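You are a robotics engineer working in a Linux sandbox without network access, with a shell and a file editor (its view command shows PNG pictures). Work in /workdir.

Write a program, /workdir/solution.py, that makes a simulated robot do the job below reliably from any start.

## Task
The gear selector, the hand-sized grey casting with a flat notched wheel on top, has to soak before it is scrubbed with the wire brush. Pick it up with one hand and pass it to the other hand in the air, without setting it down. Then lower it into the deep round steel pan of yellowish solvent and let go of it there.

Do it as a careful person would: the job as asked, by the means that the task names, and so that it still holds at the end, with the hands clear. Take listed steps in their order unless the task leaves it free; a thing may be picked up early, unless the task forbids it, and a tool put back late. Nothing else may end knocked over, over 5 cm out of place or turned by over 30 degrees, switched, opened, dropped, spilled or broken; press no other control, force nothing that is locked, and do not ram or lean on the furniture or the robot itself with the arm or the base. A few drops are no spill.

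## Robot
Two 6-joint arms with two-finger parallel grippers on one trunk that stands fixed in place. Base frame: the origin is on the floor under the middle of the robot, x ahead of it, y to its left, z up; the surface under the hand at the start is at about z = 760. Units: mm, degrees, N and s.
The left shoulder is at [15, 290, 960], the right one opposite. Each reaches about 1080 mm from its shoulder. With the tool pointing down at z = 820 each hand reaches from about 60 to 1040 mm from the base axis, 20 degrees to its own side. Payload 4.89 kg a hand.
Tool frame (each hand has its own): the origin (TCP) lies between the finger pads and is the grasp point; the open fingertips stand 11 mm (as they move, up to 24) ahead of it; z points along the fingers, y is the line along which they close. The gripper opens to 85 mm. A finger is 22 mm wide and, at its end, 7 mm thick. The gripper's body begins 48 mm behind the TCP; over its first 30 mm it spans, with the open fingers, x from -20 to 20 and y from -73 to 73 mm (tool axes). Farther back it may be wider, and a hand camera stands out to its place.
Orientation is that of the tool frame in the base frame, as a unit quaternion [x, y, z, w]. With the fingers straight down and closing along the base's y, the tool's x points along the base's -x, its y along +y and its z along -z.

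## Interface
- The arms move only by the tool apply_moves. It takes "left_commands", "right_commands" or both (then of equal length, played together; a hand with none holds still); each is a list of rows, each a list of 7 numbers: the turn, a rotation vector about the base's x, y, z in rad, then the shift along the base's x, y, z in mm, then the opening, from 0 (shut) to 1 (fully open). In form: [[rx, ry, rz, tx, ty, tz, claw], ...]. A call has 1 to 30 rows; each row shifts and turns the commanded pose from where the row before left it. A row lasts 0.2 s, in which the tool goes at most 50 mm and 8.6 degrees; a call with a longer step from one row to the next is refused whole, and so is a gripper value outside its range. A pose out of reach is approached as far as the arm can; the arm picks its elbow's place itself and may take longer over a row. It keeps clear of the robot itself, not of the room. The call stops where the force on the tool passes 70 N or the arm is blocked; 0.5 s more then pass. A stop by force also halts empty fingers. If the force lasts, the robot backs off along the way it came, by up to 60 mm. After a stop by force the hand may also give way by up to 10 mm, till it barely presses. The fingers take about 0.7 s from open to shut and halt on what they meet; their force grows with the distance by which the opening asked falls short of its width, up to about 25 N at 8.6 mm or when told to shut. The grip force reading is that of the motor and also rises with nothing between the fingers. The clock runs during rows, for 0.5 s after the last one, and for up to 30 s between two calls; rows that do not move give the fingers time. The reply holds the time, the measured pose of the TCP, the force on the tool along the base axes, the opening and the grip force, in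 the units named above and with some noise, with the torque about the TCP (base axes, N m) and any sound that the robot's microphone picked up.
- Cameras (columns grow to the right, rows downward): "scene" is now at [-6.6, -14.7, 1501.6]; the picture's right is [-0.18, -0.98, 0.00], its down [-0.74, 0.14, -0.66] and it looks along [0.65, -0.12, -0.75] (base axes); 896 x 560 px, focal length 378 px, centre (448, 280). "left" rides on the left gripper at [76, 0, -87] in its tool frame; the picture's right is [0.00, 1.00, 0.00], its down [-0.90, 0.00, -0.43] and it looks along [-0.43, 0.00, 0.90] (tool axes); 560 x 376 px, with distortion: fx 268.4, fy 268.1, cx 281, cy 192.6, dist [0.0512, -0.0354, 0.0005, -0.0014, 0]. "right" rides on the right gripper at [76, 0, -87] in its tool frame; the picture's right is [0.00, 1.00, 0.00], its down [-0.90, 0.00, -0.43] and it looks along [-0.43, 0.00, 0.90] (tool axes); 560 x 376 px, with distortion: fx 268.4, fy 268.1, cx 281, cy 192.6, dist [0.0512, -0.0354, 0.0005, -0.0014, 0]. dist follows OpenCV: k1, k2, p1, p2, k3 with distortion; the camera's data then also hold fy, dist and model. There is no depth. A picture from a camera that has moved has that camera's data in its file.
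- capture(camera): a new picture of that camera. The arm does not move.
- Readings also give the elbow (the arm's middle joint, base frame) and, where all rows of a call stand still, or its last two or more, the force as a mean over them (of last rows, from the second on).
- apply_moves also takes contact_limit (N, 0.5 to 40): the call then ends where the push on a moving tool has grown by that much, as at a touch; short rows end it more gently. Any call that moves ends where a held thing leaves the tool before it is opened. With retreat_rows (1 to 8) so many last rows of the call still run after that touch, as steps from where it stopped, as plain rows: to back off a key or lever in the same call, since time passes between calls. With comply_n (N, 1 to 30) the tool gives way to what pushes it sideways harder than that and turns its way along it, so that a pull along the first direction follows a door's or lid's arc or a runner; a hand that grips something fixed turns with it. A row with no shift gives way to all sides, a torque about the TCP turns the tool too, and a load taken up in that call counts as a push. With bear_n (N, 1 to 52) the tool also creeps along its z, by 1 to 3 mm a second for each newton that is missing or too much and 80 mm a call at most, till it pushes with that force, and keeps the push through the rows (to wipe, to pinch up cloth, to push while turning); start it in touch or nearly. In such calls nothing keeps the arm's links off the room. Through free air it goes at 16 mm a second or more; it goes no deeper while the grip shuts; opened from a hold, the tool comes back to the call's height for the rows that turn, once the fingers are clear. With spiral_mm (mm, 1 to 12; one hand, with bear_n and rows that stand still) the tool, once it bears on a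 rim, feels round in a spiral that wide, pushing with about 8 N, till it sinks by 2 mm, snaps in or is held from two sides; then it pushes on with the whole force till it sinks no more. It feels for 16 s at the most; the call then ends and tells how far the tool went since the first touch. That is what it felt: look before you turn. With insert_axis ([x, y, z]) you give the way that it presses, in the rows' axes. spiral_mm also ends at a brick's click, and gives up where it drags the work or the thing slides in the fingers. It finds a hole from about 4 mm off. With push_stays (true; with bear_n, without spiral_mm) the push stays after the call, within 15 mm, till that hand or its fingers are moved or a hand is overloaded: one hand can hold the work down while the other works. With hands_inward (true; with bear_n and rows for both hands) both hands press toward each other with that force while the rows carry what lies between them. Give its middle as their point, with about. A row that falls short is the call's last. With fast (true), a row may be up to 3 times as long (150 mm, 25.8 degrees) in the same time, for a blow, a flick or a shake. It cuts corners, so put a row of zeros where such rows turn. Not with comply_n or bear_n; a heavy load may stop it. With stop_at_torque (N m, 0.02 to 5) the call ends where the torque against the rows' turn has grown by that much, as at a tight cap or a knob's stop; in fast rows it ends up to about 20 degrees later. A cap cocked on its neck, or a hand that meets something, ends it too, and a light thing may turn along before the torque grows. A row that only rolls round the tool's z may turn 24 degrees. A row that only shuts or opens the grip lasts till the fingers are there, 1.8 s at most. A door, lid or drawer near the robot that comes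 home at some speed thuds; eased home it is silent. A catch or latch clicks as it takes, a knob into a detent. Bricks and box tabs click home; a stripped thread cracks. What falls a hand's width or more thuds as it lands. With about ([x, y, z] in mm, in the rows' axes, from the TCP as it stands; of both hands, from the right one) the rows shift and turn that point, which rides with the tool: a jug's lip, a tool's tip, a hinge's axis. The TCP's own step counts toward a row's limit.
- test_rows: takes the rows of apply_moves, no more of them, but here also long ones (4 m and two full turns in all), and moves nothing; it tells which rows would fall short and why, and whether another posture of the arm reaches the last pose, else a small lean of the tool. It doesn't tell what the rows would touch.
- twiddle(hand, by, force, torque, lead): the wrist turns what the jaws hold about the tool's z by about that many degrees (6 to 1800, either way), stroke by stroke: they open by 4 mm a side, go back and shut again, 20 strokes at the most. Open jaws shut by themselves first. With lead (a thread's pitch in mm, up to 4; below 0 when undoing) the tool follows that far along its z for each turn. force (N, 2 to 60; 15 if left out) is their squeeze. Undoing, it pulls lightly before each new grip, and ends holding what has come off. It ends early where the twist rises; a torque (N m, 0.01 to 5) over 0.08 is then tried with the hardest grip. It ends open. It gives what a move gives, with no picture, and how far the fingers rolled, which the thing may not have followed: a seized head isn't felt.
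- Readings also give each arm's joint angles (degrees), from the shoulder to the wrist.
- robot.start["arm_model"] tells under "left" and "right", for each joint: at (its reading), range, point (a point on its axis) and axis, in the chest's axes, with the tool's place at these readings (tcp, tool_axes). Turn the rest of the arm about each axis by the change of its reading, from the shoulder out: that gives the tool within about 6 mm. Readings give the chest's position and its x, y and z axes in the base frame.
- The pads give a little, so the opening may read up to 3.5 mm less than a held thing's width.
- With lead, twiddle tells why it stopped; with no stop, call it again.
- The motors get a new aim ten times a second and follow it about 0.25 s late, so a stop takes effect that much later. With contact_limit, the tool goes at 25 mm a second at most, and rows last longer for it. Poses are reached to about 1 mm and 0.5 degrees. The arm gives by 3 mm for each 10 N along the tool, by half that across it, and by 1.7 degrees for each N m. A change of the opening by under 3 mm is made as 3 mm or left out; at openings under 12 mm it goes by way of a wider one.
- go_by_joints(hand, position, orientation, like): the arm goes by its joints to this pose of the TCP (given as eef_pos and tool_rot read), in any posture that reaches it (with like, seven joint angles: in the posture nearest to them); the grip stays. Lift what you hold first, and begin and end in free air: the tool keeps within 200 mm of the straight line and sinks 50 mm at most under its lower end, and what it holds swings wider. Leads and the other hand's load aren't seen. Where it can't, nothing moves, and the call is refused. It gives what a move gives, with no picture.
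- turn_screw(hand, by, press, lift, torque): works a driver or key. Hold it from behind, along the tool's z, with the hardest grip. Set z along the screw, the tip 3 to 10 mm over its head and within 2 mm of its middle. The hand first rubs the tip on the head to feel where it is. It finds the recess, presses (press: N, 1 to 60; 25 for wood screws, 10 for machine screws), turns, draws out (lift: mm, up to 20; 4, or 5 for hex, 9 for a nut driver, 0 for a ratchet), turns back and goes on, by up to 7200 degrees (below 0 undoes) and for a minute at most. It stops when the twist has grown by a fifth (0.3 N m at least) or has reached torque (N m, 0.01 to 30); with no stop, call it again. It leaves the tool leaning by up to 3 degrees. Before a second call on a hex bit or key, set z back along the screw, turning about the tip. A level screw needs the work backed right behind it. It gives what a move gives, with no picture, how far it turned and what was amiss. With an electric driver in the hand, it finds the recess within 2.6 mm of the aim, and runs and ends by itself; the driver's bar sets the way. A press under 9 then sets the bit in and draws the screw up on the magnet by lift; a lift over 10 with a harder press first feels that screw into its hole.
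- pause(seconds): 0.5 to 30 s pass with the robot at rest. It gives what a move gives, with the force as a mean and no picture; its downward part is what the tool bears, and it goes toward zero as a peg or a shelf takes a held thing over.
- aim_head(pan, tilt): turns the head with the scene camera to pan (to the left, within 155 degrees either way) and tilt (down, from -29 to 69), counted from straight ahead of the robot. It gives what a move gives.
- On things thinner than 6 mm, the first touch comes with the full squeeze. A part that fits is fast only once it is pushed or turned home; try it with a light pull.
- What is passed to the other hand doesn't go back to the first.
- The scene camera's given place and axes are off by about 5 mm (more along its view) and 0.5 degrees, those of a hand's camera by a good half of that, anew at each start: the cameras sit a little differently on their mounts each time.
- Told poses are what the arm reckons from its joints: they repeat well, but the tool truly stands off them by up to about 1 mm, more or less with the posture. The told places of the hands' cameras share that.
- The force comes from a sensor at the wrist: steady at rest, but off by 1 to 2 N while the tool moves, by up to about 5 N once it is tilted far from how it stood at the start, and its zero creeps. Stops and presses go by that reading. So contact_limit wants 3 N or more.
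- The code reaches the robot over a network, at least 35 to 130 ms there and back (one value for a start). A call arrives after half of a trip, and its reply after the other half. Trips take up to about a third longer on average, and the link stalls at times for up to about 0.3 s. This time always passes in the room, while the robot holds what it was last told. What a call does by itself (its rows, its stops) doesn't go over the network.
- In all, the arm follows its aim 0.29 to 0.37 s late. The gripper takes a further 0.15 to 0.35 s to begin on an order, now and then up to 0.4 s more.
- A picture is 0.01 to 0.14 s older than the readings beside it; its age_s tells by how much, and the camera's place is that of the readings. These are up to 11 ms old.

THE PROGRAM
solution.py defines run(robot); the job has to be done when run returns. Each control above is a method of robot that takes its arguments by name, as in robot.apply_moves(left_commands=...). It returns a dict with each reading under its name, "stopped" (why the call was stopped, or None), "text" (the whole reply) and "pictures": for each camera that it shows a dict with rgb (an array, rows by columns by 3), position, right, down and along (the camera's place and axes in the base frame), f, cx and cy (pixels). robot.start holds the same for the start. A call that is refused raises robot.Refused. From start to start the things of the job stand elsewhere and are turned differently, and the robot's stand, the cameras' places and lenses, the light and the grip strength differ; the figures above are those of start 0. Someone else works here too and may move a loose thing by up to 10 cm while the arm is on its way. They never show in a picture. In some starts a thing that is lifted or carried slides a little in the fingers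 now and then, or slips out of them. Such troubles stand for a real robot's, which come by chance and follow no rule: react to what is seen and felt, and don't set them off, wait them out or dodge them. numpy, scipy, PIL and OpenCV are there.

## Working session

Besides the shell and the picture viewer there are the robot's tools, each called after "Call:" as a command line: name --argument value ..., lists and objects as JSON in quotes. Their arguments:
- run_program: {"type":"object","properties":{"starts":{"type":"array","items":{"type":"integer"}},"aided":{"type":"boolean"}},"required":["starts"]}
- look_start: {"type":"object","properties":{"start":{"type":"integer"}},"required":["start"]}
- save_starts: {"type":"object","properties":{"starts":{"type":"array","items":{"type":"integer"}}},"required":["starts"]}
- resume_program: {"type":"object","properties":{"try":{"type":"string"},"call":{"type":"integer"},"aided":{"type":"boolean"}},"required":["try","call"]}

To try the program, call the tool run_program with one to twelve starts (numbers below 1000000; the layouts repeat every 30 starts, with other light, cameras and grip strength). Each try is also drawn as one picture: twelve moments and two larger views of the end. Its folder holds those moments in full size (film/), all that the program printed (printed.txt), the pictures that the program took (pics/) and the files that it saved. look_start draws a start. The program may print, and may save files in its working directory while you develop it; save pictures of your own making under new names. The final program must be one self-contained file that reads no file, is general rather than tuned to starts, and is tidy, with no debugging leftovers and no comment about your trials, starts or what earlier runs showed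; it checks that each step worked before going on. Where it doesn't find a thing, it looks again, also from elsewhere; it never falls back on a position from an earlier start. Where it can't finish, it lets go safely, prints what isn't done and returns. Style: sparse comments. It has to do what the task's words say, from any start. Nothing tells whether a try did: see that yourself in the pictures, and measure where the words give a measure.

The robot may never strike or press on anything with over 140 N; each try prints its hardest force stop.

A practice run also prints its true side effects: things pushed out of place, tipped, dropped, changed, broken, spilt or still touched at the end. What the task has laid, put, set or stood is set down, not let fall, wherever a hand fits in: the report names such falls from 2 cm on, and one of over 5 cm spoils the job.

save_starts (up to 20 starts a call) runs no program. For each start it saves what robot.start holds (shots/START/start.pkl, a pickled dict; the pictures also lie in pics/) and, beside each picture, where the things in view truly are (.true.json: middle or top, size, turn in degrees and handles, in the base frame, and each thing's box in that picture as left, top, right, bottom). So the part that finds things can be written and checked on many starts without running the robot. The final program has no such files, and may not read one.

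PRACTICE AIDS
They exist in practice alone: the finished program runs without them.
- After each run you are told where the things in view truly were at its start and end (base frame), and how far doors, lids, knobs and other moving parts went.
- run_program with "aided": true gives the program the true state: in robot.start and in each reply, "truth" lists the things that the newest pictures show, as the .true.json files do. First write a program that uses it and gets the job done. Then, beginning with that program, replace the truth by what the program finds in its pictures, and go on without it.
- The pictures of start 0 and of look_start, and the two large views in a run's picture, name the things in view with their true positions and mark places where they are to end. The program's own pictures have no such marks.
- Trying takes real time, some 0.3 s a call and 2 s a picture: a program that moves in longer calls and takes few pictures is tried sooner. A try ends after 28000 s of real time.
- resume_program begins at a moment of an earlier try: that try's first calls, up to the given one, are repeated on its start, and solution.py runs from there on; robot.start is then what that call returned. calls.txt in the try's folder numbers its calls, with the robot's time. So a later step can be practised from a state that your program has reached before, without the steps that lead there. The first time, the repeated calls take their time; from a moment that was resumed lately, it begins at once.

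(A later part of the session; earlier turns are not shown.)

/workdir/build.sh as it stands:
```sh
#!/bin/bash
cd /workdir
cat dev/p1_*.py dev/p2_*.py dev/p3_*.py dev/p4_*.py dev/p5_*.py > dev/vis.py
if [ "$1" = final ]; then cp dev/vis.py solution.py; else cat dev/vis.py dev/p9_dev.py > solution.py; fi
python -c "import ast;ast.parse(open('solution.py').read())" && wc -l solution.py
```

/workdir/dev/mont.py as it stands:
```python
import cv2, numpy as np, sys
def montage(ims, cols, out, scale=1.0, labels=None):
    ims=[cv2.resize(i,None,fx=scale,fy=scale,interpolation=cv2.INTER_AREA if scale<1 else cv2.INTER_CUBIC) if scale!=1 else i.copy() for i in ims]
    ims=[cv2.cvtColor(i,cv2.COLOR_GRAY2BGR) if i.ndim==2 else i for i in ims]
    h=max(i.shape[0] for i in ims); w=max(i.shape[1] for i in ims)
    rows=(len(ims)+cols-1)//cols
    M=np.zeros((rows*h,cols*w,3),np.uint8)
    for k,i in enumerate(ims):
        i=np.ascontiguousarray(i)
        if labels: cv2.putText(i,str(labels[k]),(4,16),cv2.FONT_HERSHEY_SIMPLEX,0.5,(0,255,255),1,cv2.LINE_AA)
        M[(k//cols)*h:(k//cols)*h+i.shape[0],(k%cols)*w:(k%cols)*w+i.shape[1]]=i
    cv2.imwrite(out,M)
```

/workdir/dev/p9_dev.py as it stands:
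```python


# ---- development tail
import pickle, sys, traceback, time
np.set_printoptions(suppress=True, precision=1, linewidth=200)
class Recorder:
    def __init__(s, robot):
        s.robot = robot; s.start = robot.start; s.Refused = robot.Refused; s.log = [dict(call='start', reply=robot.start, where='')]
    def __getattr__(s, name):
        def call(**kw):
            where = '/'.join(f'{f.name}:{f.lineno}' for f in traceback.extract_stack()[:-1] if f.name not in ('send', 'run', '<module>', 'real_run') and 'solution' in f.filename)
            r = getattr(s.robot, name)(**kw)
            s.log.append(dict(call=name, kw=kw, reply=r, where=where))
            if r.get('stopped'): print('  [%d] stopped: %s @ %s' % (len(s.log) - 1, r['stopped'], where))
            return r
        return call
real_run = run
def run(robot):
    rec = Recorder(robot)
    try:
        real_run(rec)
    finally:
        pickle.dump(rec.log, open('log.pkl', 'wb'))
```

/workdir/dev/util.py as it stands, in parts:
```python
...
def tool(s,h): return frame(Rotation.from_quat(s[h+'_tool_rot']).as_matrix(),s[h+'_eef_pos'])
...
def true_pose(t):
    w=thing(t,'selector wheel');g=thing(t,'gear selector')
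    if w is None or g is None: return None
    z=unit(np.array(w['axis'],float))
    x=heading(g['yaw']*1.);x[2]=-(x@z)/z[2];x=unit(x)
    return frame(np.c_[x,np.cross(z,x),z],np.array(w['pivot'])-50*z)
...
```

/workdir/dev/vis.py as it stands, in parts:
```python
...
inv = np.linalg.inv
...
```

View /workdir/runs/009_start12/film.png

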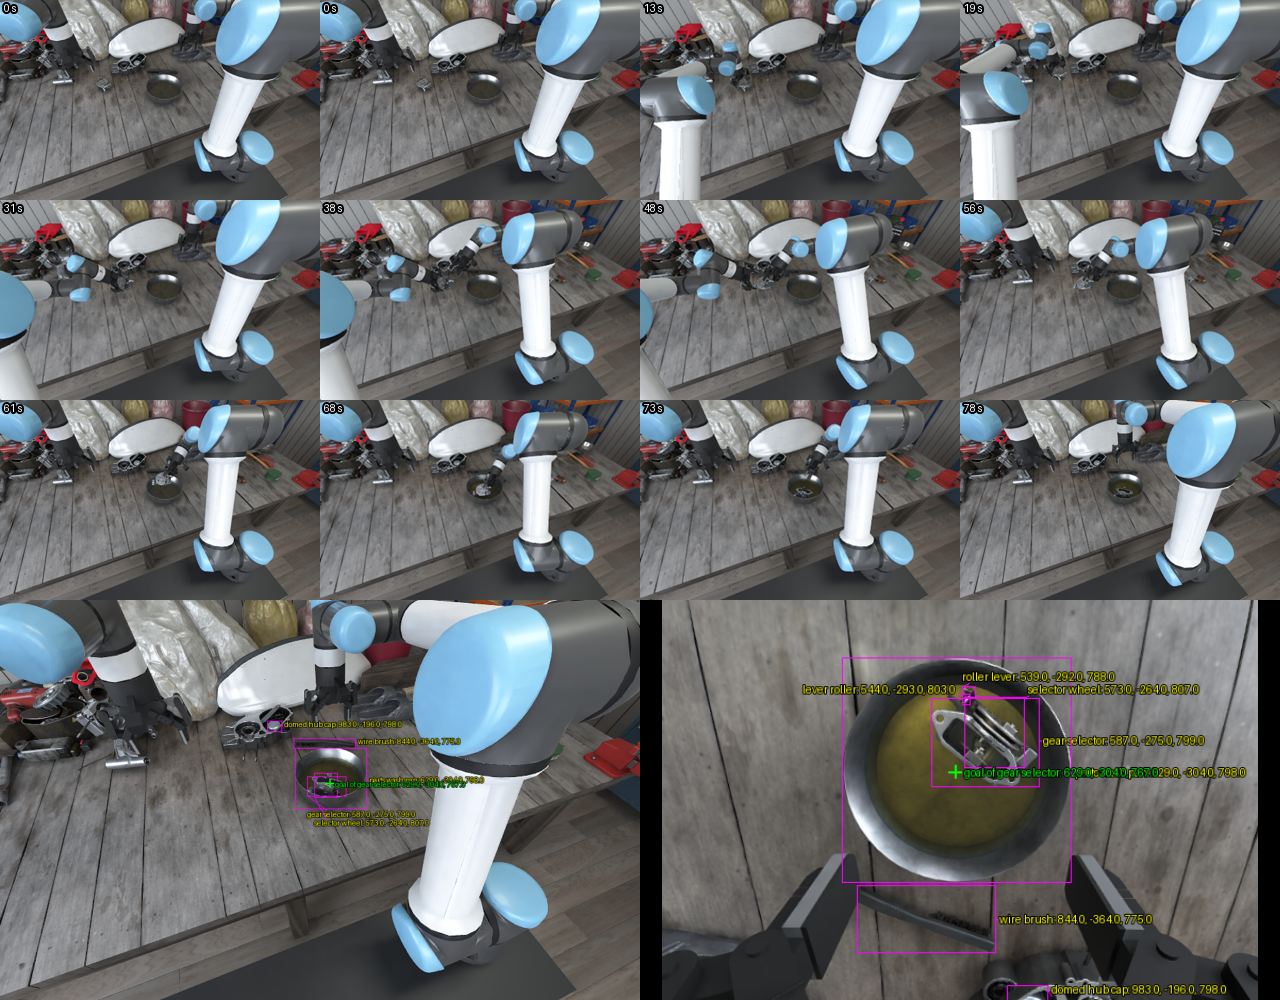

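```bash
cd /workdir; cat > dev/show.py <<'E'
import sys;sys.path.insert(0,'/workdir/dev')
from util import *
def load(run): return pickle.load(open(f'/workdir/runs/{run}/log.pkl','rb'))
def table(run,a=0,b=999):
    L=load(run);st={}
    for k,l in enumerate(L):
        r=l['reply'];st.update({q:v for q,v in r.items() if q not in('pictures',)})
        if not a<=k<=b: continue
        T=true_pose(r.get('truth'))
        s=f"{k:3d} {r.get('clock',0):5.1f} {l['call'][:7]:7s} {l['where'][-34:]:34s}"
        kw=l.get('kw',{})
        hs=[h for h in('left','right') if h+'_commands' in kw] or (['left','right'] if l['call']=='pause' else [])
        for h in hs:
            s+=f" {h[0]} {np.round(st[h+'_eef_pos'])} w{st[h+'_width']} F{st.get(h+'_mean force') if l['call']=='pause' else st[h+'_wrist_force']}"
        if l['call']=='capture':
            s+=' '+kw['camera']
            if T is not None:
                s+=f" part {T[:3,3].round()} tilt {np.degrees(np.arccos(T[2,2].clip(-1,1))):.0f}"
                for h in('left','right'):
                    G=inv(T)@tool(st,h)
                    if np.linalg.norm(G[:3,3])<90: s+=f" {h[0]}: {G[:3,3].round(1)} z{G[:3,2].round(2)}"
        print(s)
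def pics(run,idx,out='/workdir/view/a.png',cols=3,scale=1.0):
    L=load(run);ims=[];lab=[]
    for k in idx:
        for c,p in L[k]['reply'].get('pictures',{}).items():
            im=np.ascontiguousarray(p['rgb'][...,::-1])
            if c=='scene': im=cv2.resize(im,(601,376),interpolation=cv2.INTER_AREA)
            ims.append(im);lab.append(f'{k} {c}')
    montage(ims,cols,out,scale,lab)
if __name__=='__main__':
    table(sys.argv[1],*map(int,sys.argv[2:4]))
E
python dev/show.py 009_start12; python -c "
import sys;sys.path.insert(0,'dev')
from show import *
pics('009_start12',range(22,52))"
```

```text
  0   0.0 start                                     
  1   0.0 capture find_pan:572/scene:569             scene part [834.  97. 760.] tilt 0
  2   2.9 apply_m find_selector:580/go:499           l [ 780.  151. 1080.] w85.1 F[-0.2, -0.1, 0.0]
  3   0.0 capture find_selector:581/view:527         left part [834.  97. 760.] tilt 0
  4   4.1 apply_m pick:602/set_opening:513           l [ 780.  150. 1080.] w85.1 F[0.0, 0.1, -0.1]
  5   6.7 apply_m pick:605/go:499                    l [826.  89. 937.] w85.1 F[0.2, 0.2, 0.1]
  6   0.0 capture pick:606/view:527                  left part [834.  97. 760.] tilt 0
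  7   8.3 apply_m pick:605/go:499                    l [832.  95. 852.] w85.1 F[0.2, -0.1, 0.0]
  8   0.0 capture pick:606/view:527                  left part [834.  97. 760.] tilt 0
  9   9.5 apply_m pick:610/go:499                    l [831.  95. 843.] w85.1 F[0.5, 0.4, 0.4]
 10  11.5 apply_m pick:611/go:499                    l [835.  96. 808.] w85.1 F[0.3, -0.2, 0.1]
 11  12.7 pause   pick:613/force:523                 l [835.  96. 808.] w85.1 F[0.19, 0.01, 0.11] r [ 646. -452. 1064.] w85.1 F[-0.53, 0.43, 0.19]
 12  13.9 apply_m pick:614/seize:518/set_opening:513 l [835.  96. 808.] w76.3 F[1.5, -0.4, 0.3]
 13  15.8 apply_m pick:616/go:499                    l [835.  97. 833.] w76.3 F[0.1, 0.3, -4.8]
 14  17.1 pause   pick:617/force:523                 l [835.  97. 833.] w76.3 F[0.27, 0.11, -4.89] r [ 646. -452. 1064.] w85.1 F[-0.51, 0.49, 0.15]
 15   0.0 capture pick:618/regrip:622/view:527       left part [834.  97. 785.] tilt 0 l: [-0.5  0.5 48. ] z[-0.09 -0.02 -1.  ]
 16  18.8 apply_m hand_over:651/go:499               l [835.  97. 910.] w76.3 F[0.1, 0.1, -4.9]
 17  25.7 apply_m hand_over:655/go:499               l [693. -41. 910.] w76.3 F[0.3, 0.0, -4.6]
 18  28.3 apply_m hand_over:655/go:499               l [667. -67. 910.] w76.3 F[0.5, 0.3, -4.3]
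 19  31.2 apply_m hand_over:656/go:499               l [656. -38. 922.] w76.3 F[-1.1, -0.1, -4.2]
 20  32.6 apply_m hand_over:657/set_opening:513      r [ 646. -452. 1064.] w70.4 F[-0.3, 0.3, -0.2]
 21  35.6 apply_m hand_over:658/go:499               r [ 703. -192. 1082.] w70.4 F[-2.5, 0.0, -0.9]
 22   0.0 capture hand_over:659/regrip:622/view:527  left part [666. -65. 883.] tilt 37 l: [ 0.3 -0.5 48.5] z[-0.08 -0.02 -1.  ]
 23  37.7 apply_m hand_over:664/go:499               r [ 679. -130.  968.] w70.4 F[-2.2, -0.2, -0.3]
 24  41.4 apply_m hand_over:665/go:499               r [660. -74. 922.] w70.4 F[-2.2, -0.1, -0.6]
 25   0.0 capture hand_over:667/scene:569            scene part [666. -65. 883.] tilt 37 l: [ 0.  -0.5 48.6] z[-0.08 -0.02 -1.  ] r: [-22.3 -20.5  27.7] z[ 0.5   0.86 -0.  ]
 26   0.0 capture hand_over:667/view:527             right part [666. -65. 883.] tilt 37 l: [ 0.  -0.5 48.6] z[-0.08 -0.02 -1.  ] r: [-22.3 -20.5  27.7] z[ 0.5   0.86 -0.  ]
 27  42.6 pause   hand_over:668/force:523            l [656. -38. 922.] w76.3 F[-1.37, 0.16, -4.24] r [660. -74. 923.] w70.4 F[-2.03, -0.02, -0.66]
 28  44.1 apply_m over:669/seize:518/set_opening:513 r [659. -74. 923.] w55.3 F[-3.5, 0.6, 1.0]
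 29   0.0 capture hand_over:671/view:527             left part [666. -65. 883.] tilt 37 l: [ 0.1 -0.2 47.9] z[-0.08 -0.02 -1.  ] r: [-22.7 -20.4  28.5] z[ 0.5   0.87 -0.  ]
 30  45.4 apply_m hand_over:672/set_opening:513      l [656. -38. 923.] w85.1 F[-1.2, 0.4, -0.5]
 31  48.0 apply_m hand_over:673/go:499               l [647.  -6. 960.] w85.1 F[-1.0, -0.2, 0.1]
 32  49.4 apply_m hand_over:674/go:499               l [ 634.   37. 1013.] w85.1 F[-0.6, 0.1, -0.6]
 33  50.6 pause   hand_over:675/force:523            l [ 634.   37. 1013.] w85.1 F[-0.61, 0.25, -0.51] r [659. -74. 922.] w55.3 F[-2.36, 0.11, -1.02]
 34   0.0 capture hand_over:676/view:527             left part [667. -65. 882.] tilt 37 r: [-23.3 -19.5  28.5] z[ 0.5   0.87 -0.01]
 35  56.2 apply_m hand_over:677/go:499               l [ 548.  117. 1128.] w85.1 F[0.5, 0.2, -0.6]
 36   0.0 capture lower:681/find_pan:572/scene:569   scene part [666. -65. 882.] tilt 37 r: [-22.7 -20.2  28.2] z[ 0.5   0.87 -0.01]
 37  60.5 apply_m lower:688/go:499                   r [ 616. -305.  922.] w55.3 F[-1.9, 0.2, -1.2]
 38   0.0 capture lower:689/view:527                 right part [ 622. -295.  882.] tilt 38 r: [-22.5 -20.1  28.2] z[ 0.5   0.86 -0.  ]
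 39   0.0 capture lower:689/scene:569                scene part [ 622. -295.  882.] tilt 38 r: [-22.5 -20.1  28.2] z[ 0.5   0.86 -0.  ]
 40  63.9 apply_m lower:690/go:499                   r [ 615. -304.  857.] w55.3 F[-2.0, -0.2, 0.0]
 41  67.9 apply_m lower:691/go:499                   r [ 615. -305.  826.] w55.3 F[-2.8, 0.0, 0.4]
 42   0.0 capture lower:692/view:527                 right part [ 621. -294.  786.] tilt 38 r: [-23.3 -20.5  28.1] z[ 0.5   0.87 -0.01]
 43   0.0 capture lower:692/scene:569                scene part [ 621. -294.  786.] tilt 38 r: [-23.3 -20.5  28.1] z[ 0.5   0.87 -0.01]
 44  69.3 apply_m lower:693/set_opening:513          r [ 615. -304.  826.] w70.4 F[-3.4, 3.1, 1.1]
 45   0.0 capture lower:694/view:527                 right part [ 621. -297.  784.] tilt 38 r: [-15.1 -22.7  33.4] z[ 0.48  0.88 -0.03]
 46  70.6 apply_m lower:695/go:499                   r [ 618. -310.  832.] w71.3 F[-2.1, -0.3, 2.2]
 47   0.0 capture lower:696/view:527                 right part [ 620. -300.  791.] tilt 51 r: [-16.4 -31.6  22.5] z[0.48 0.86 0.2 ]
 48  73.2 apply_m lower:697/go:499                   r [ 617. -309.  929.] w70.7 F[-2.3, -0.3, -0.7]
 49  76.4 apply_m lower:698/go:499                   r [ 621. -297. 1040.] w70.7 F[0.5, -0.1, 0.2]
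 50  77.6 apply_m lower:699/set_opening:513          r [ 621. -297. 1040.] w85.1 F[0.4, -0.2, 0.0]
 51   0.0 capture lower:700/view:527                 right part [ 608. -294.  797.] tilt 84
```

View /workdir/view/a.png

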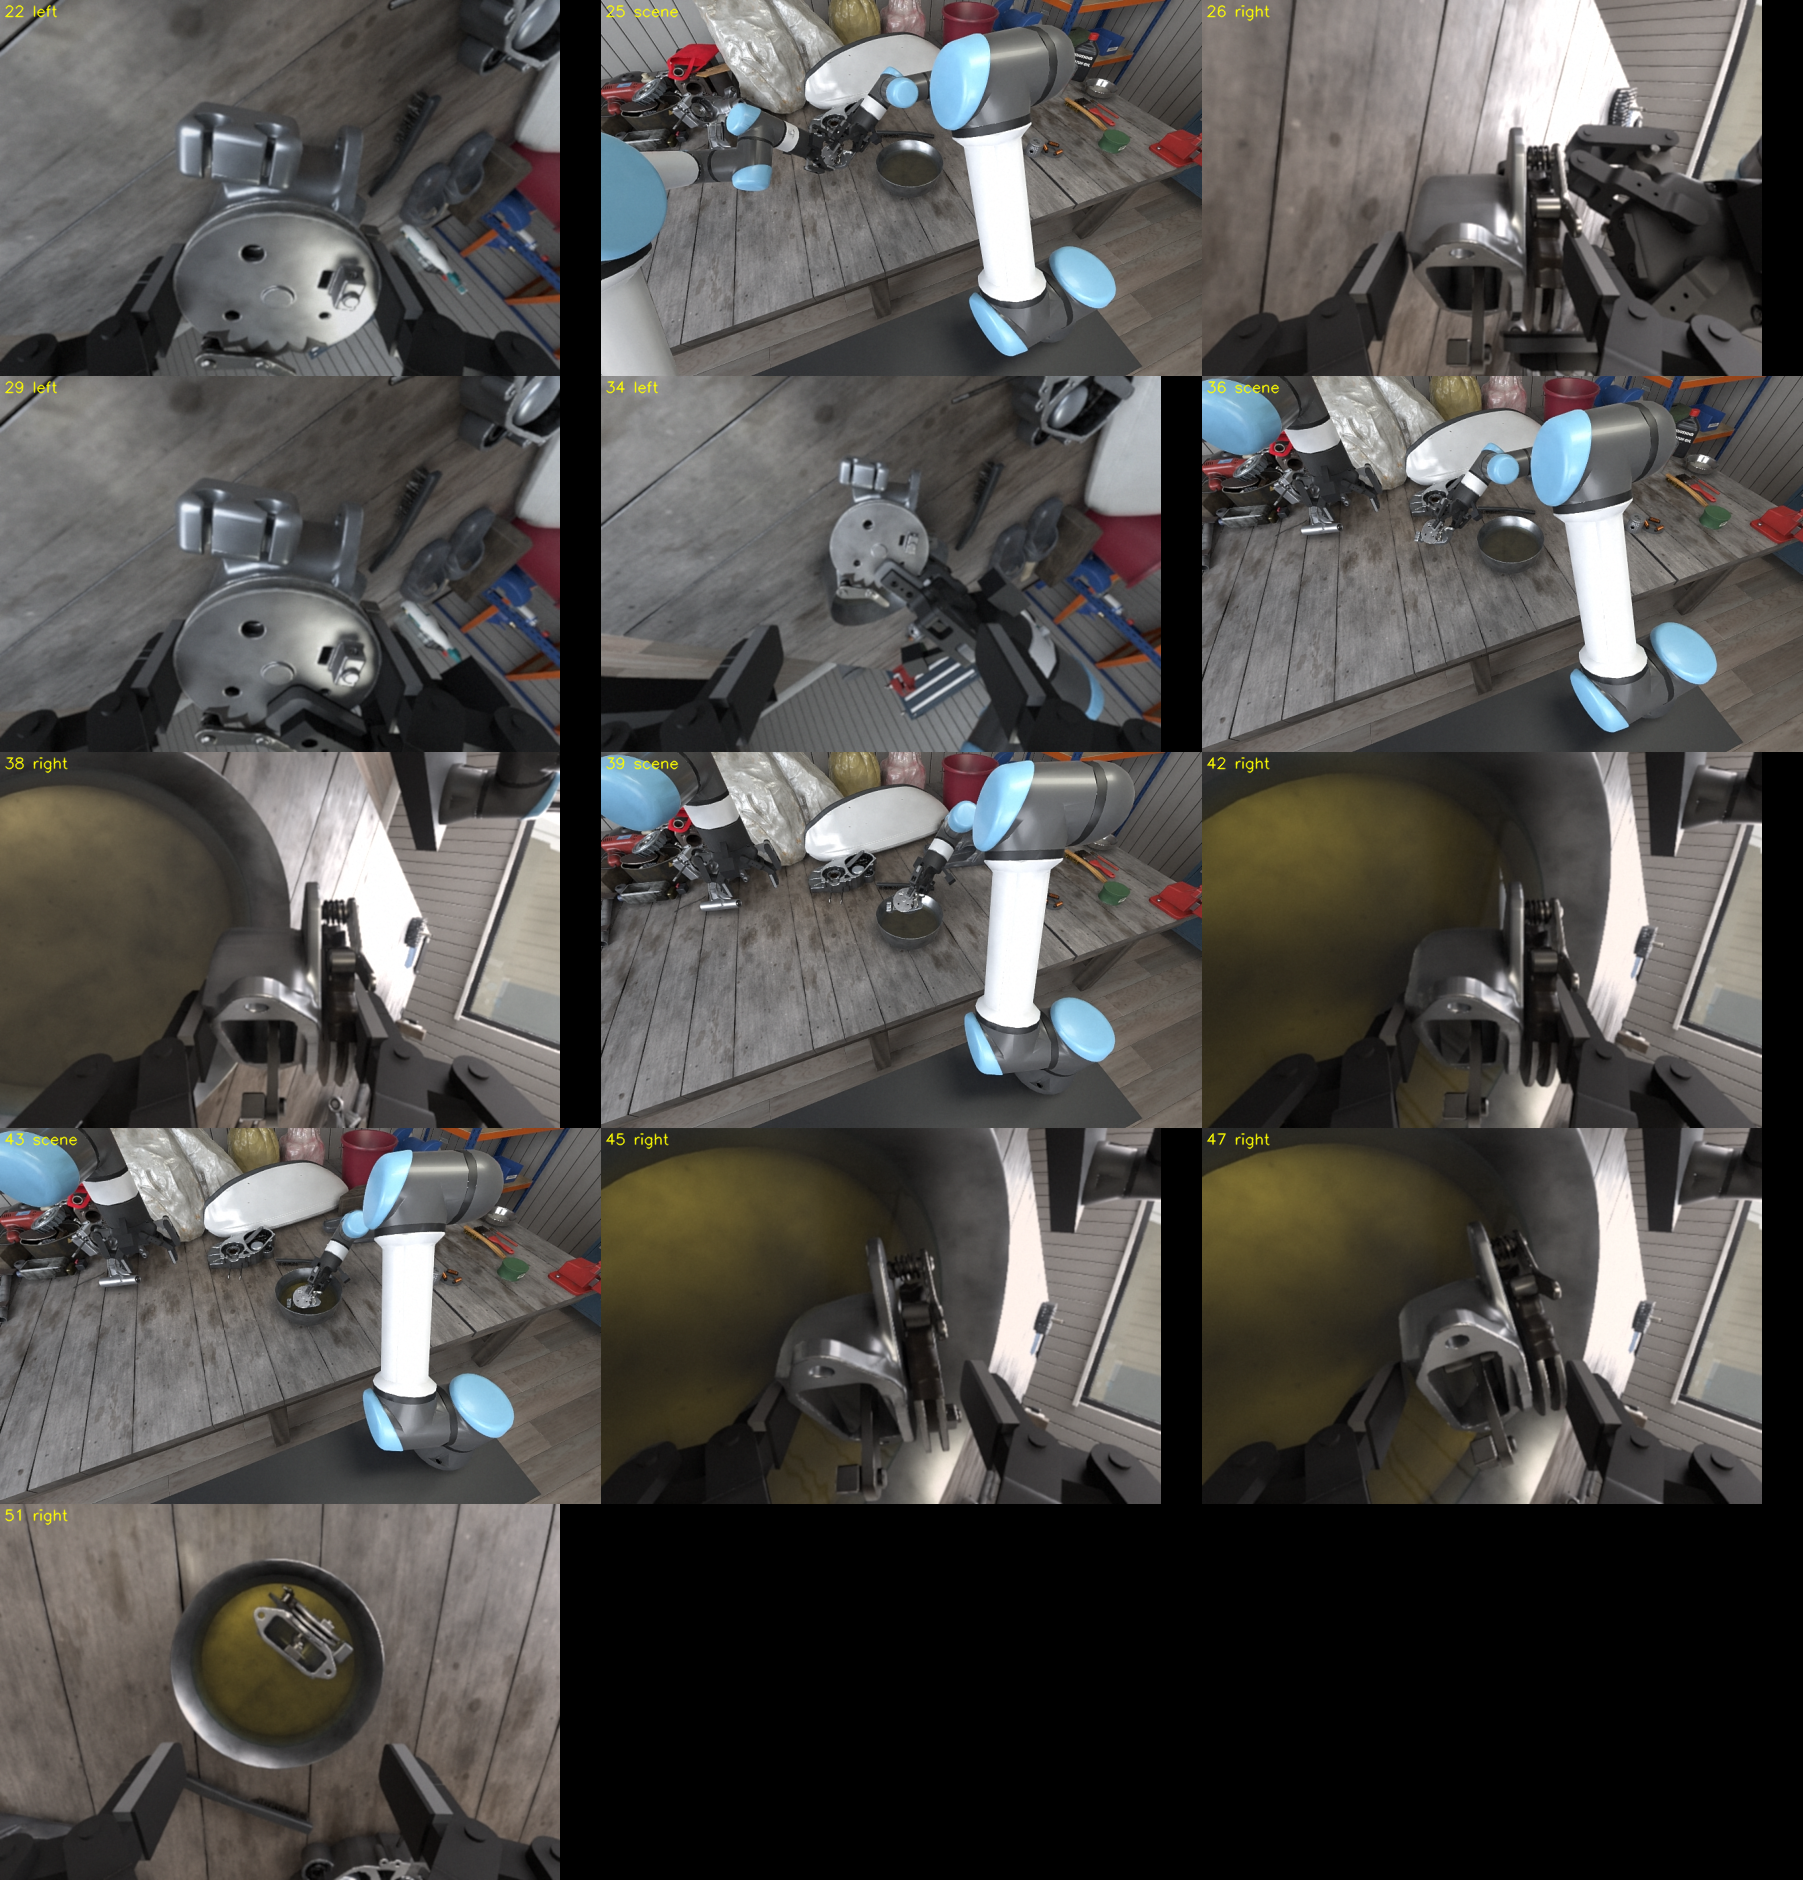

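```bash
cd /workdir; ls; ls dev; cat dev/build.sh; cat dev/p1_geometry.py; cat dev/p2_vision.py
```

```text
build.sh
dev
pics
runs
shots
solution.py
start0
view
ba.py
base.py
geo.py
kin.py
model.py
mont.py
p1_geometry.py
p2_vision.py
p3_grips.py
p4_arms.py
p5_job.py
p9_dev.py
reach.py
show.py
util.py
vis.py
"""Pick up the gear selector, pass it to the other hand in the air and lower it into the pan."""
import cv2
import numpy as np
from scipy.optimize import least_squares
from scipy.spatial.transform import Rotation

BENCH = 760.0
X, Y, Z = np.eye(3)
DOWN = np.diag([-1.0, 1.0, -1.0])


# ---------------------------------------------------------------- poses (4 x 4, mm and degrees)

def turn(axis, angle):
    return Rotation.from_rotvec(np.radians(angle) * np.asarray(axis, float)).as_matrix()


def frame(rot=None, pos=(0, 0, 0)):
    pose = np.eye(4)
    pose[:3, :3] = np.eye(3) if rot is None else rot
    pose[:3, 3] = pos
    return pose


def shift(step):
    return frame(None, step)


def twist(six):
    return frame(turn(six[3:], 1.0), six[:3])


def carry(pose, points):
    return np.asarray(points, float) @ pose[:3, :3].T + pose[:3, 3]


def gap(a, b):
    """Distance and angle between two poses."""
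    angle = Rotation.from_matrix(a[:3, :3] @ b[:3, :3].T).magnitude()
    return np.linalg.norm(a[:3, 3] - b[:3, 3]), np.degrees(angle)


def heading(angle):
    angle = np.radians(angle)
    return np.stack([np.cos(angle), np.sin(angle), 0 * angle], -1)


def bearing(vector):
    return np.degrees(np.arctan2(vector[1], vector[0]))


def unit(vectors):
    return vectors / np.maximum(np.linalg.norm(vectors, axis=-1, keepdims=True), 1e-9)


inv = np.linalg.inv


# ---------------------------------------------------------------- pictures

class View:
    """A picture with its camera; mount corrects the camera's told place."""

    def __init__(self, picture, mount=None):
        self.rgb = np.ascontiguousarray(picture['rgb'])
        axes = np.column_stack([picture[k] for k in ('right', 'down', 'along')])
        self.pose = frame(Rotation.from_matrix(axes).as_matrix(), picture['position'])
        if mount is not None:
            self.pose = self.pose @ mount
        self.focal = np.array([picture['f'], picture.get('fy', picture['f'])], float)
        self.centre = np.array([picture['cx'], picture['cy']], float)
        self.dist = np.array(picture.get('dist', np.zeros(5)), float)
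        self.grey = cv2.GaussianBlur(self.rgb.astype(np.float32).mean(2), (0, 0), 0.6) + 12

    def project(self, points):
        p = (np.asarray(points, float) - self.pose[:3, 3]) @ self.pose[:3, :3]
        x, y = p[..., 0] / np.maximum(p[..., 2], 1), p[..., 1] / np.maximum(p[..., 2], 1)
        k1, k2, p1, p2, k3 = self.dist
        r2 = np.minimum(x * x + y * y, 2.2)
        scale = 1 + r2 * (k1 + r2 * (k2 + r2 * k3))
        bent = np.stack([x * scale + 2 * p1 * x * y + p2 * (r2 + 2 * x * x),
                         y * scale + 2 * p2 * x * y + p1 * (r2 + 2 * y * y)], -1)
        return np.where(p[..., 2:] > 1, bent * self.focal + self.centre, -1e4)

    def shows(self, pixels, margin=2):
        size = np.array(self.grey.shape[::-1])
        return np.all((pixels >= margin) & (pixels <= size - 1 - margin), -1)

    def sample(self, pixels, image=None):
        image = self.grey if image is None else image
        return cv2.remap(image, pixels.astype(np.float32), None, cv2.INTER_LINEAR,
                         borderMode=cv2.BORDER_REPLICATE)


# A row of an outline: a point, the edge's direction, the way to its bright side, 1 if that is known.

def straight(a, b, bright, count):
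    along = unit(np.subtract(b, a))
    return np.array([[*p, *along, *bright, 1] for p in np.linspace(a, b, count)], float)


def round_edge(centre, radius, count, span=180, known=1):
    out = heading(np.linspace(-span, span, count, endpoint=span < 180))
    return np.column_stack([np.add(centre, radius * out), np.cross(Z, out), out, np.full(count, known)])


def polyline(corners, z, count):
    """Level edges through the corners, bright on their left."""
    corners = [np.array([x, y, z]) for x, y in corners]
    return np.vstack([straight(0.75 * a + 0.25 * b, 0.25 * a + 0.75 * b, unit(np.cross(Z, b - a)), count)
                      for a, b in zip(corners, corners[1:])])


def fit_outline(view, outline, pose, spread, reaches):
    """Pull a pose onto the picture's edges. Gives it with the share of the outline that is met."""
    points, along, across, known = np.split(outline, [3, 6, 9], 1)
    six = np.zeros(6)
    for reach in reaches:
        now = pose @ twist(six)
        pixels = view.project(carry(now, points))
        tangent = unit(view.project(carry(now, points + along)) - pixels)
        normal = view.project(carry(now, points + across)) - pixels
        normal = unit(normal - tangent * np.sum(normal * tangent, 1, keepdims=True))
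        steps = np.arange(-reach - 0.75, reach + 0.76, 0.25)
        profile = view.sample(pixels[:, None] + steps[:, None] * normal[:, None])
        slope = (profile[:, 6:] - profile[:, :-6]) / profile.mean(1, keepdims=True)
        slope = np.where(known, slope, abs(slope)) * view.shows(pixels)[:, None]
        best = np.argmax(slope * (1 - 0.5 * (steps[3:-3] / reach) ** 2), 1)
        weight = np.clip(slope[np.arange(len(best)), best] / 0.12, 0, 1)
        target = np.sum(pixels * normal, 1) + steps[3:-3][best]

        def misses(six):
            return np.sum(view.project(carry(pose @ twist(six), points)) * normal, 1) - target

        def cost(six):
            miss = misses(six)
            return np.r_[weight * miss / (1 + (miss / (0.3 * reach)) ** 2) ** 0.25, six / spread]

        six = least_squares(cost, six, max_nfev=8).x
    return pose @ twist(six), float(np.mean(weight * (abs(misses(six)) < 0.9)))


# ---------------------------------------------------------------- the hand cameras' true places

PADS = np.vstack([edge for s in (-1, 1) for edge in (
    straight((11, 44 * s, -25), (11, 44 * s, 6), s * Y, 12),
    straight((11, 49.25 * s, -25), (11, 49.25 * s, -3), -s * Y, 8),
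    straight((11, 45 * s, -26.4), (11, 48.2 * s, -26.4), Z, 5),
    straight((-11.1, 42.6 * s, -24), (-11.1, 42.6 * s, 6), -X, 10),
    straight((-6, 42.6 * s, 11), (6, 42.6 * s, 11), Z, 6))])


def find_mount(view, tool):
    """The correction of a hand camera's place that lays the open pads on their picture."""
    to_camera = inv(view.pose) @ tool
    outline = PADS.copy()
    outline[:, :3] = carry(to_camera, PADS[:, :3])
    for k in (3, 6):
        outline[:, k:k + 3] = PADS[:, k:k + 3] @ to_camera[:3, :3].T
    spread = np.array([5, 5, 5, 0.8, 0.8, 0.8])
    fits = [fit_outline(view, outline, view.pose @ shift((dx, dy, 0)), spread, (9, 5, 3, 2))
            for dx in (-4, 0, 4) for dy in (-3, 3)]
    pose, share = max(fits, key=lambda fit: fit[1])
    return inv(pose) @ view.pose, share


# ---------------------------------------------------------------- the selector
# Its frame: origin under the wheel's axis, x toward the cable block, z up through the wheel.

WHEEL_TOP = 54.8
WHEEL_RADIUS = 38.6
HOLES = [((20, 12.3), 4.0), ((-13.8, 16.2), 3.1), ((-7.7, -19.7), 1.8)]
SLOT = [(8, -17), (8, -13.4), (16.5, -13.4), (16.5, -17)]
TEETH = [(-25.7, 26.5)] + [tuple((27.3, 34.8)[k % 2] * heading(144 + 9 * k)[:2]) for k in range(9)] \
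    + [(-26, -26.5)]
WHEEL = np.vstack([round_edge((0, 0, 0), WHEEL_RADIUS, 44, 130, known=0),
                   round_edge((0, 0, 1), 6.2, 8, known=0),
                   *[round_edge((*at, 0), radius, int(3 * radius) + 1) for at, radius in HOLES],
                   polyline(SLOT, 0, 2), polyline(TEETH, 0, 4)])


def fit_wheel(view, pose, spread, reaches=(5, 3, 2, 2)):
    top, share = fit_outline(view, WHEEL, pose @ shift(WHEEL_TOP * Z), np.array(spread, float), reaches)
    return top @ shift(-WHEEL_TOP * Z), share


def wheel_pattern():
    """The wheel from above at 1 px a mm: its shades, and where they hold."""
    def fine(points):
        return np.round((np.array(points) + 40) * 8 + 3.5).astype(np.int32)

    shade, valid = np.zeros((2, 648, 648), np.float32)
    cv2.circle(valid, fine((0, 0)).tolist(), 8 * 36, 1, -1)
    cv2.fillPoly(valid, [fine([(2, -18), (23, -18), (23, -32), (2, -32)])], 0)
    cv2.fillPoly(shade, [fine(TEETH + [(-40, -40), (-40, 40)])], -0.7)
    cv2.fillPoly(shade, [fine(SLOT)], -1)
    for at, radius in HOLES:
        cv2.circle(shade, fine(at).tolist(), int(8 * radius), -1, -1)
    return [cv2.resize(a, (81, 81), interpolation=cv2.INTER_AREA) for a in (shade, valid)]


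def match_wheel(view, plane, half, yaws):
    """Where the wheel's pattern is met best, within half mm of a selector pose and in its plane."""
    span = np.arange(-half - 40, half + 41.0)
    grid = np.stack([*np.meshgrid(span, span), np.full((len(span),) * 2, WHEEL_TOP)], -1)
    pixels = view.project(carry(plane, grid))
    flat = np.log(view.sample(pixels))
    flat = (cv2.GaussianBlur(flat, (0, 0), 0.8) - cv2.GaussianBlur(flat, (0, 0), 5)) * view.shows(pixels)
    flat = np.tanh(flat / 0.25).astype(np.float32)
    shade, valid = wheel_pattern()
    shade = cv2.GaussianBlur(shade, (0, 0), 1.2) - cv2.GaussianBlur(shade, (0, 0), 5)
    shade = (shade - np.average(shade, weights=valid)) * valid
    disc = cv2.circle(np.zeros((81, 81), np.float32), (40, 40), 35, 1, -1)
    energy = cv2.matchTemplate(flat * flat, disc, cv2.TM_CCORR) + 0.01 * disc.sum()
    best, best_yaw = np.full(energy.shape, -np.inf), np.zeros(energy.shape)
    for yaw in yaws:
        turned = cv2.warpAffine(shade, cv2.getRotationMatrix2D((40, 40), -float(yaw), 1), (81, 81))
        match = cv2.matchTemplate(flat, turned, cv2.TM_CCORR)
        best_yaw[match > best] = yaw
        best = np.maximum(best, match)
    best /= np.sqrt(energy) * np.linalg.norm(shade)
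    row, col = np.unravel_index(np.argmax(best), best.shape)
    return plane @ frame(turn(Z, best_yaw[row, col]), (col - half, row - half, 0)), float(best[row, col])


def standing_in(view, near, half, floor=BENCH):
    """The pose of the selector standing within half mm of a place, or None."""
    guess, match = match_wheel(view, shift((near[0], near[1], floor)), half, range(0, 360, 6))
    pose, share = fit_wheel(view, guess, (9, 9, 0.4, 0.1, 0.1, 20))
    return pose if match > 0.42 and share > 0.62 else None


def held_in(view, expected):
    """The pose of the selector in the fingers, which may have slid or turned there, or None."""
    middle = shift(50 * Z)
    best, best_share = None, 0.6
    for tilt in (0, -12, 12, -24, 24):
        for drop in (0, 8):
            plane = expected @ middle @ frame(turn(Y, tilt), -drop * Z) @ inv(middle)
            guess, _ = match_wheel(view, plane, 16, range(-18, 19, 6))
            pose, share = fit_wheel(view, guess, (9, 9, 9, 9, 9, 20), (8, 5, 3, 2, 2))
            if share > best_share:
                best, best_share = pose, share
        if best_share > 0.72:
            break
    return best


# ---------------------------------------------------------------- the pan

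PAN_RADIUS = 118.5
PAN_RIM = BENCH + 76
PAN_FLOOR = BENCH + 7
RIM = round_edge((0, 0, 0), PAN_RADIUS, 90, known=0)


def pan_in(view, near, half, least=0.57):
    """The middle of a rim with yellowish liquid inside, within half mm of a place, or None."""
    size = 2.0
    ring = int(PAN_RADIUS / size) + 4
    span = size * np.arange(-int(half / size) - ring, int(half / size) + ring + 1)
    grid = np.stack([*np.meshgrid(near[0] + span, near[1] + span), np.full((len(span),) * 2, PAN_RIM)], -1)
    pixels = view.project(grid)
    flat = cv2.GaussianBlur(np.log(view.sample(pixels)), (0, 0), 0.8)
    slope = (cv2.Sobel(flat, cv2.CV_32F, 1, 0) + 1j * cv2.Sobel(flat, cv2.CV_32F, 0, 1)) * view.shows(pixels)
    edges = slope ** 2 / (abs(slope) ** 2 + 0.02)
    spoke = np.add.outer(1j * np.arange(-ring, ring + 1), np.arange(-ring, ring + 1)) + 1e-6
    band = np.exp(-0.5 * ((abs(spoke) - PAN_RADIUS / size) / 1.2) ** 2)
    pattern = band / band.sum() * (spoke / abs(spoke)) ** 2
    match = sum(cv2.matchTemplate(part(edges).astype(np.float32), part(pattern).astype(np.float32), cv2.TM_CCORR)
                for part in (np.real, np.imag))
    for _ in range(3):
        row, col = np.unravel_index(np.argmax(match), match.shape)
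        if match[row, col] < least:
            return None
        middle = grid[row + ring, col + ring]
        if yellowness(view, middle) > 0.06:
            return fit_outline(view, RIM, shift(middle), np.array([9, 9, 0.5, 0.1, 0.1, 0.1]), (3, 2))[0][:3, 3]
        match[max(row - 8, 0):row + 9, max(col - 8, 0):col + 9] = -1
    return None


def yellowness(view, middle):
    """How much yellower it is over the pan's floor than round the pan."""
    def yellow(radii, z):
        points = np.array([[*middle[:2], z] + r * heading(np.arange(0, 360, 10.0)) for r in radii])
        pixels = view.project(points)
        colour = view.sample(pixels, cv2.blur(view.rgb, (5, 5)))[view.shows(pixels)] + 10.0
        return np.log(colour[:, 1] / colour[:, 2]) if len(colour) else np.zeros(1)

    return np.percentile(yellow((20, 45, 70), PAN_FLOOR + 30), 75) - np.median(yellow((150, 170), PAN_RIM))cat: dev/build.sh: No such file or directory
```

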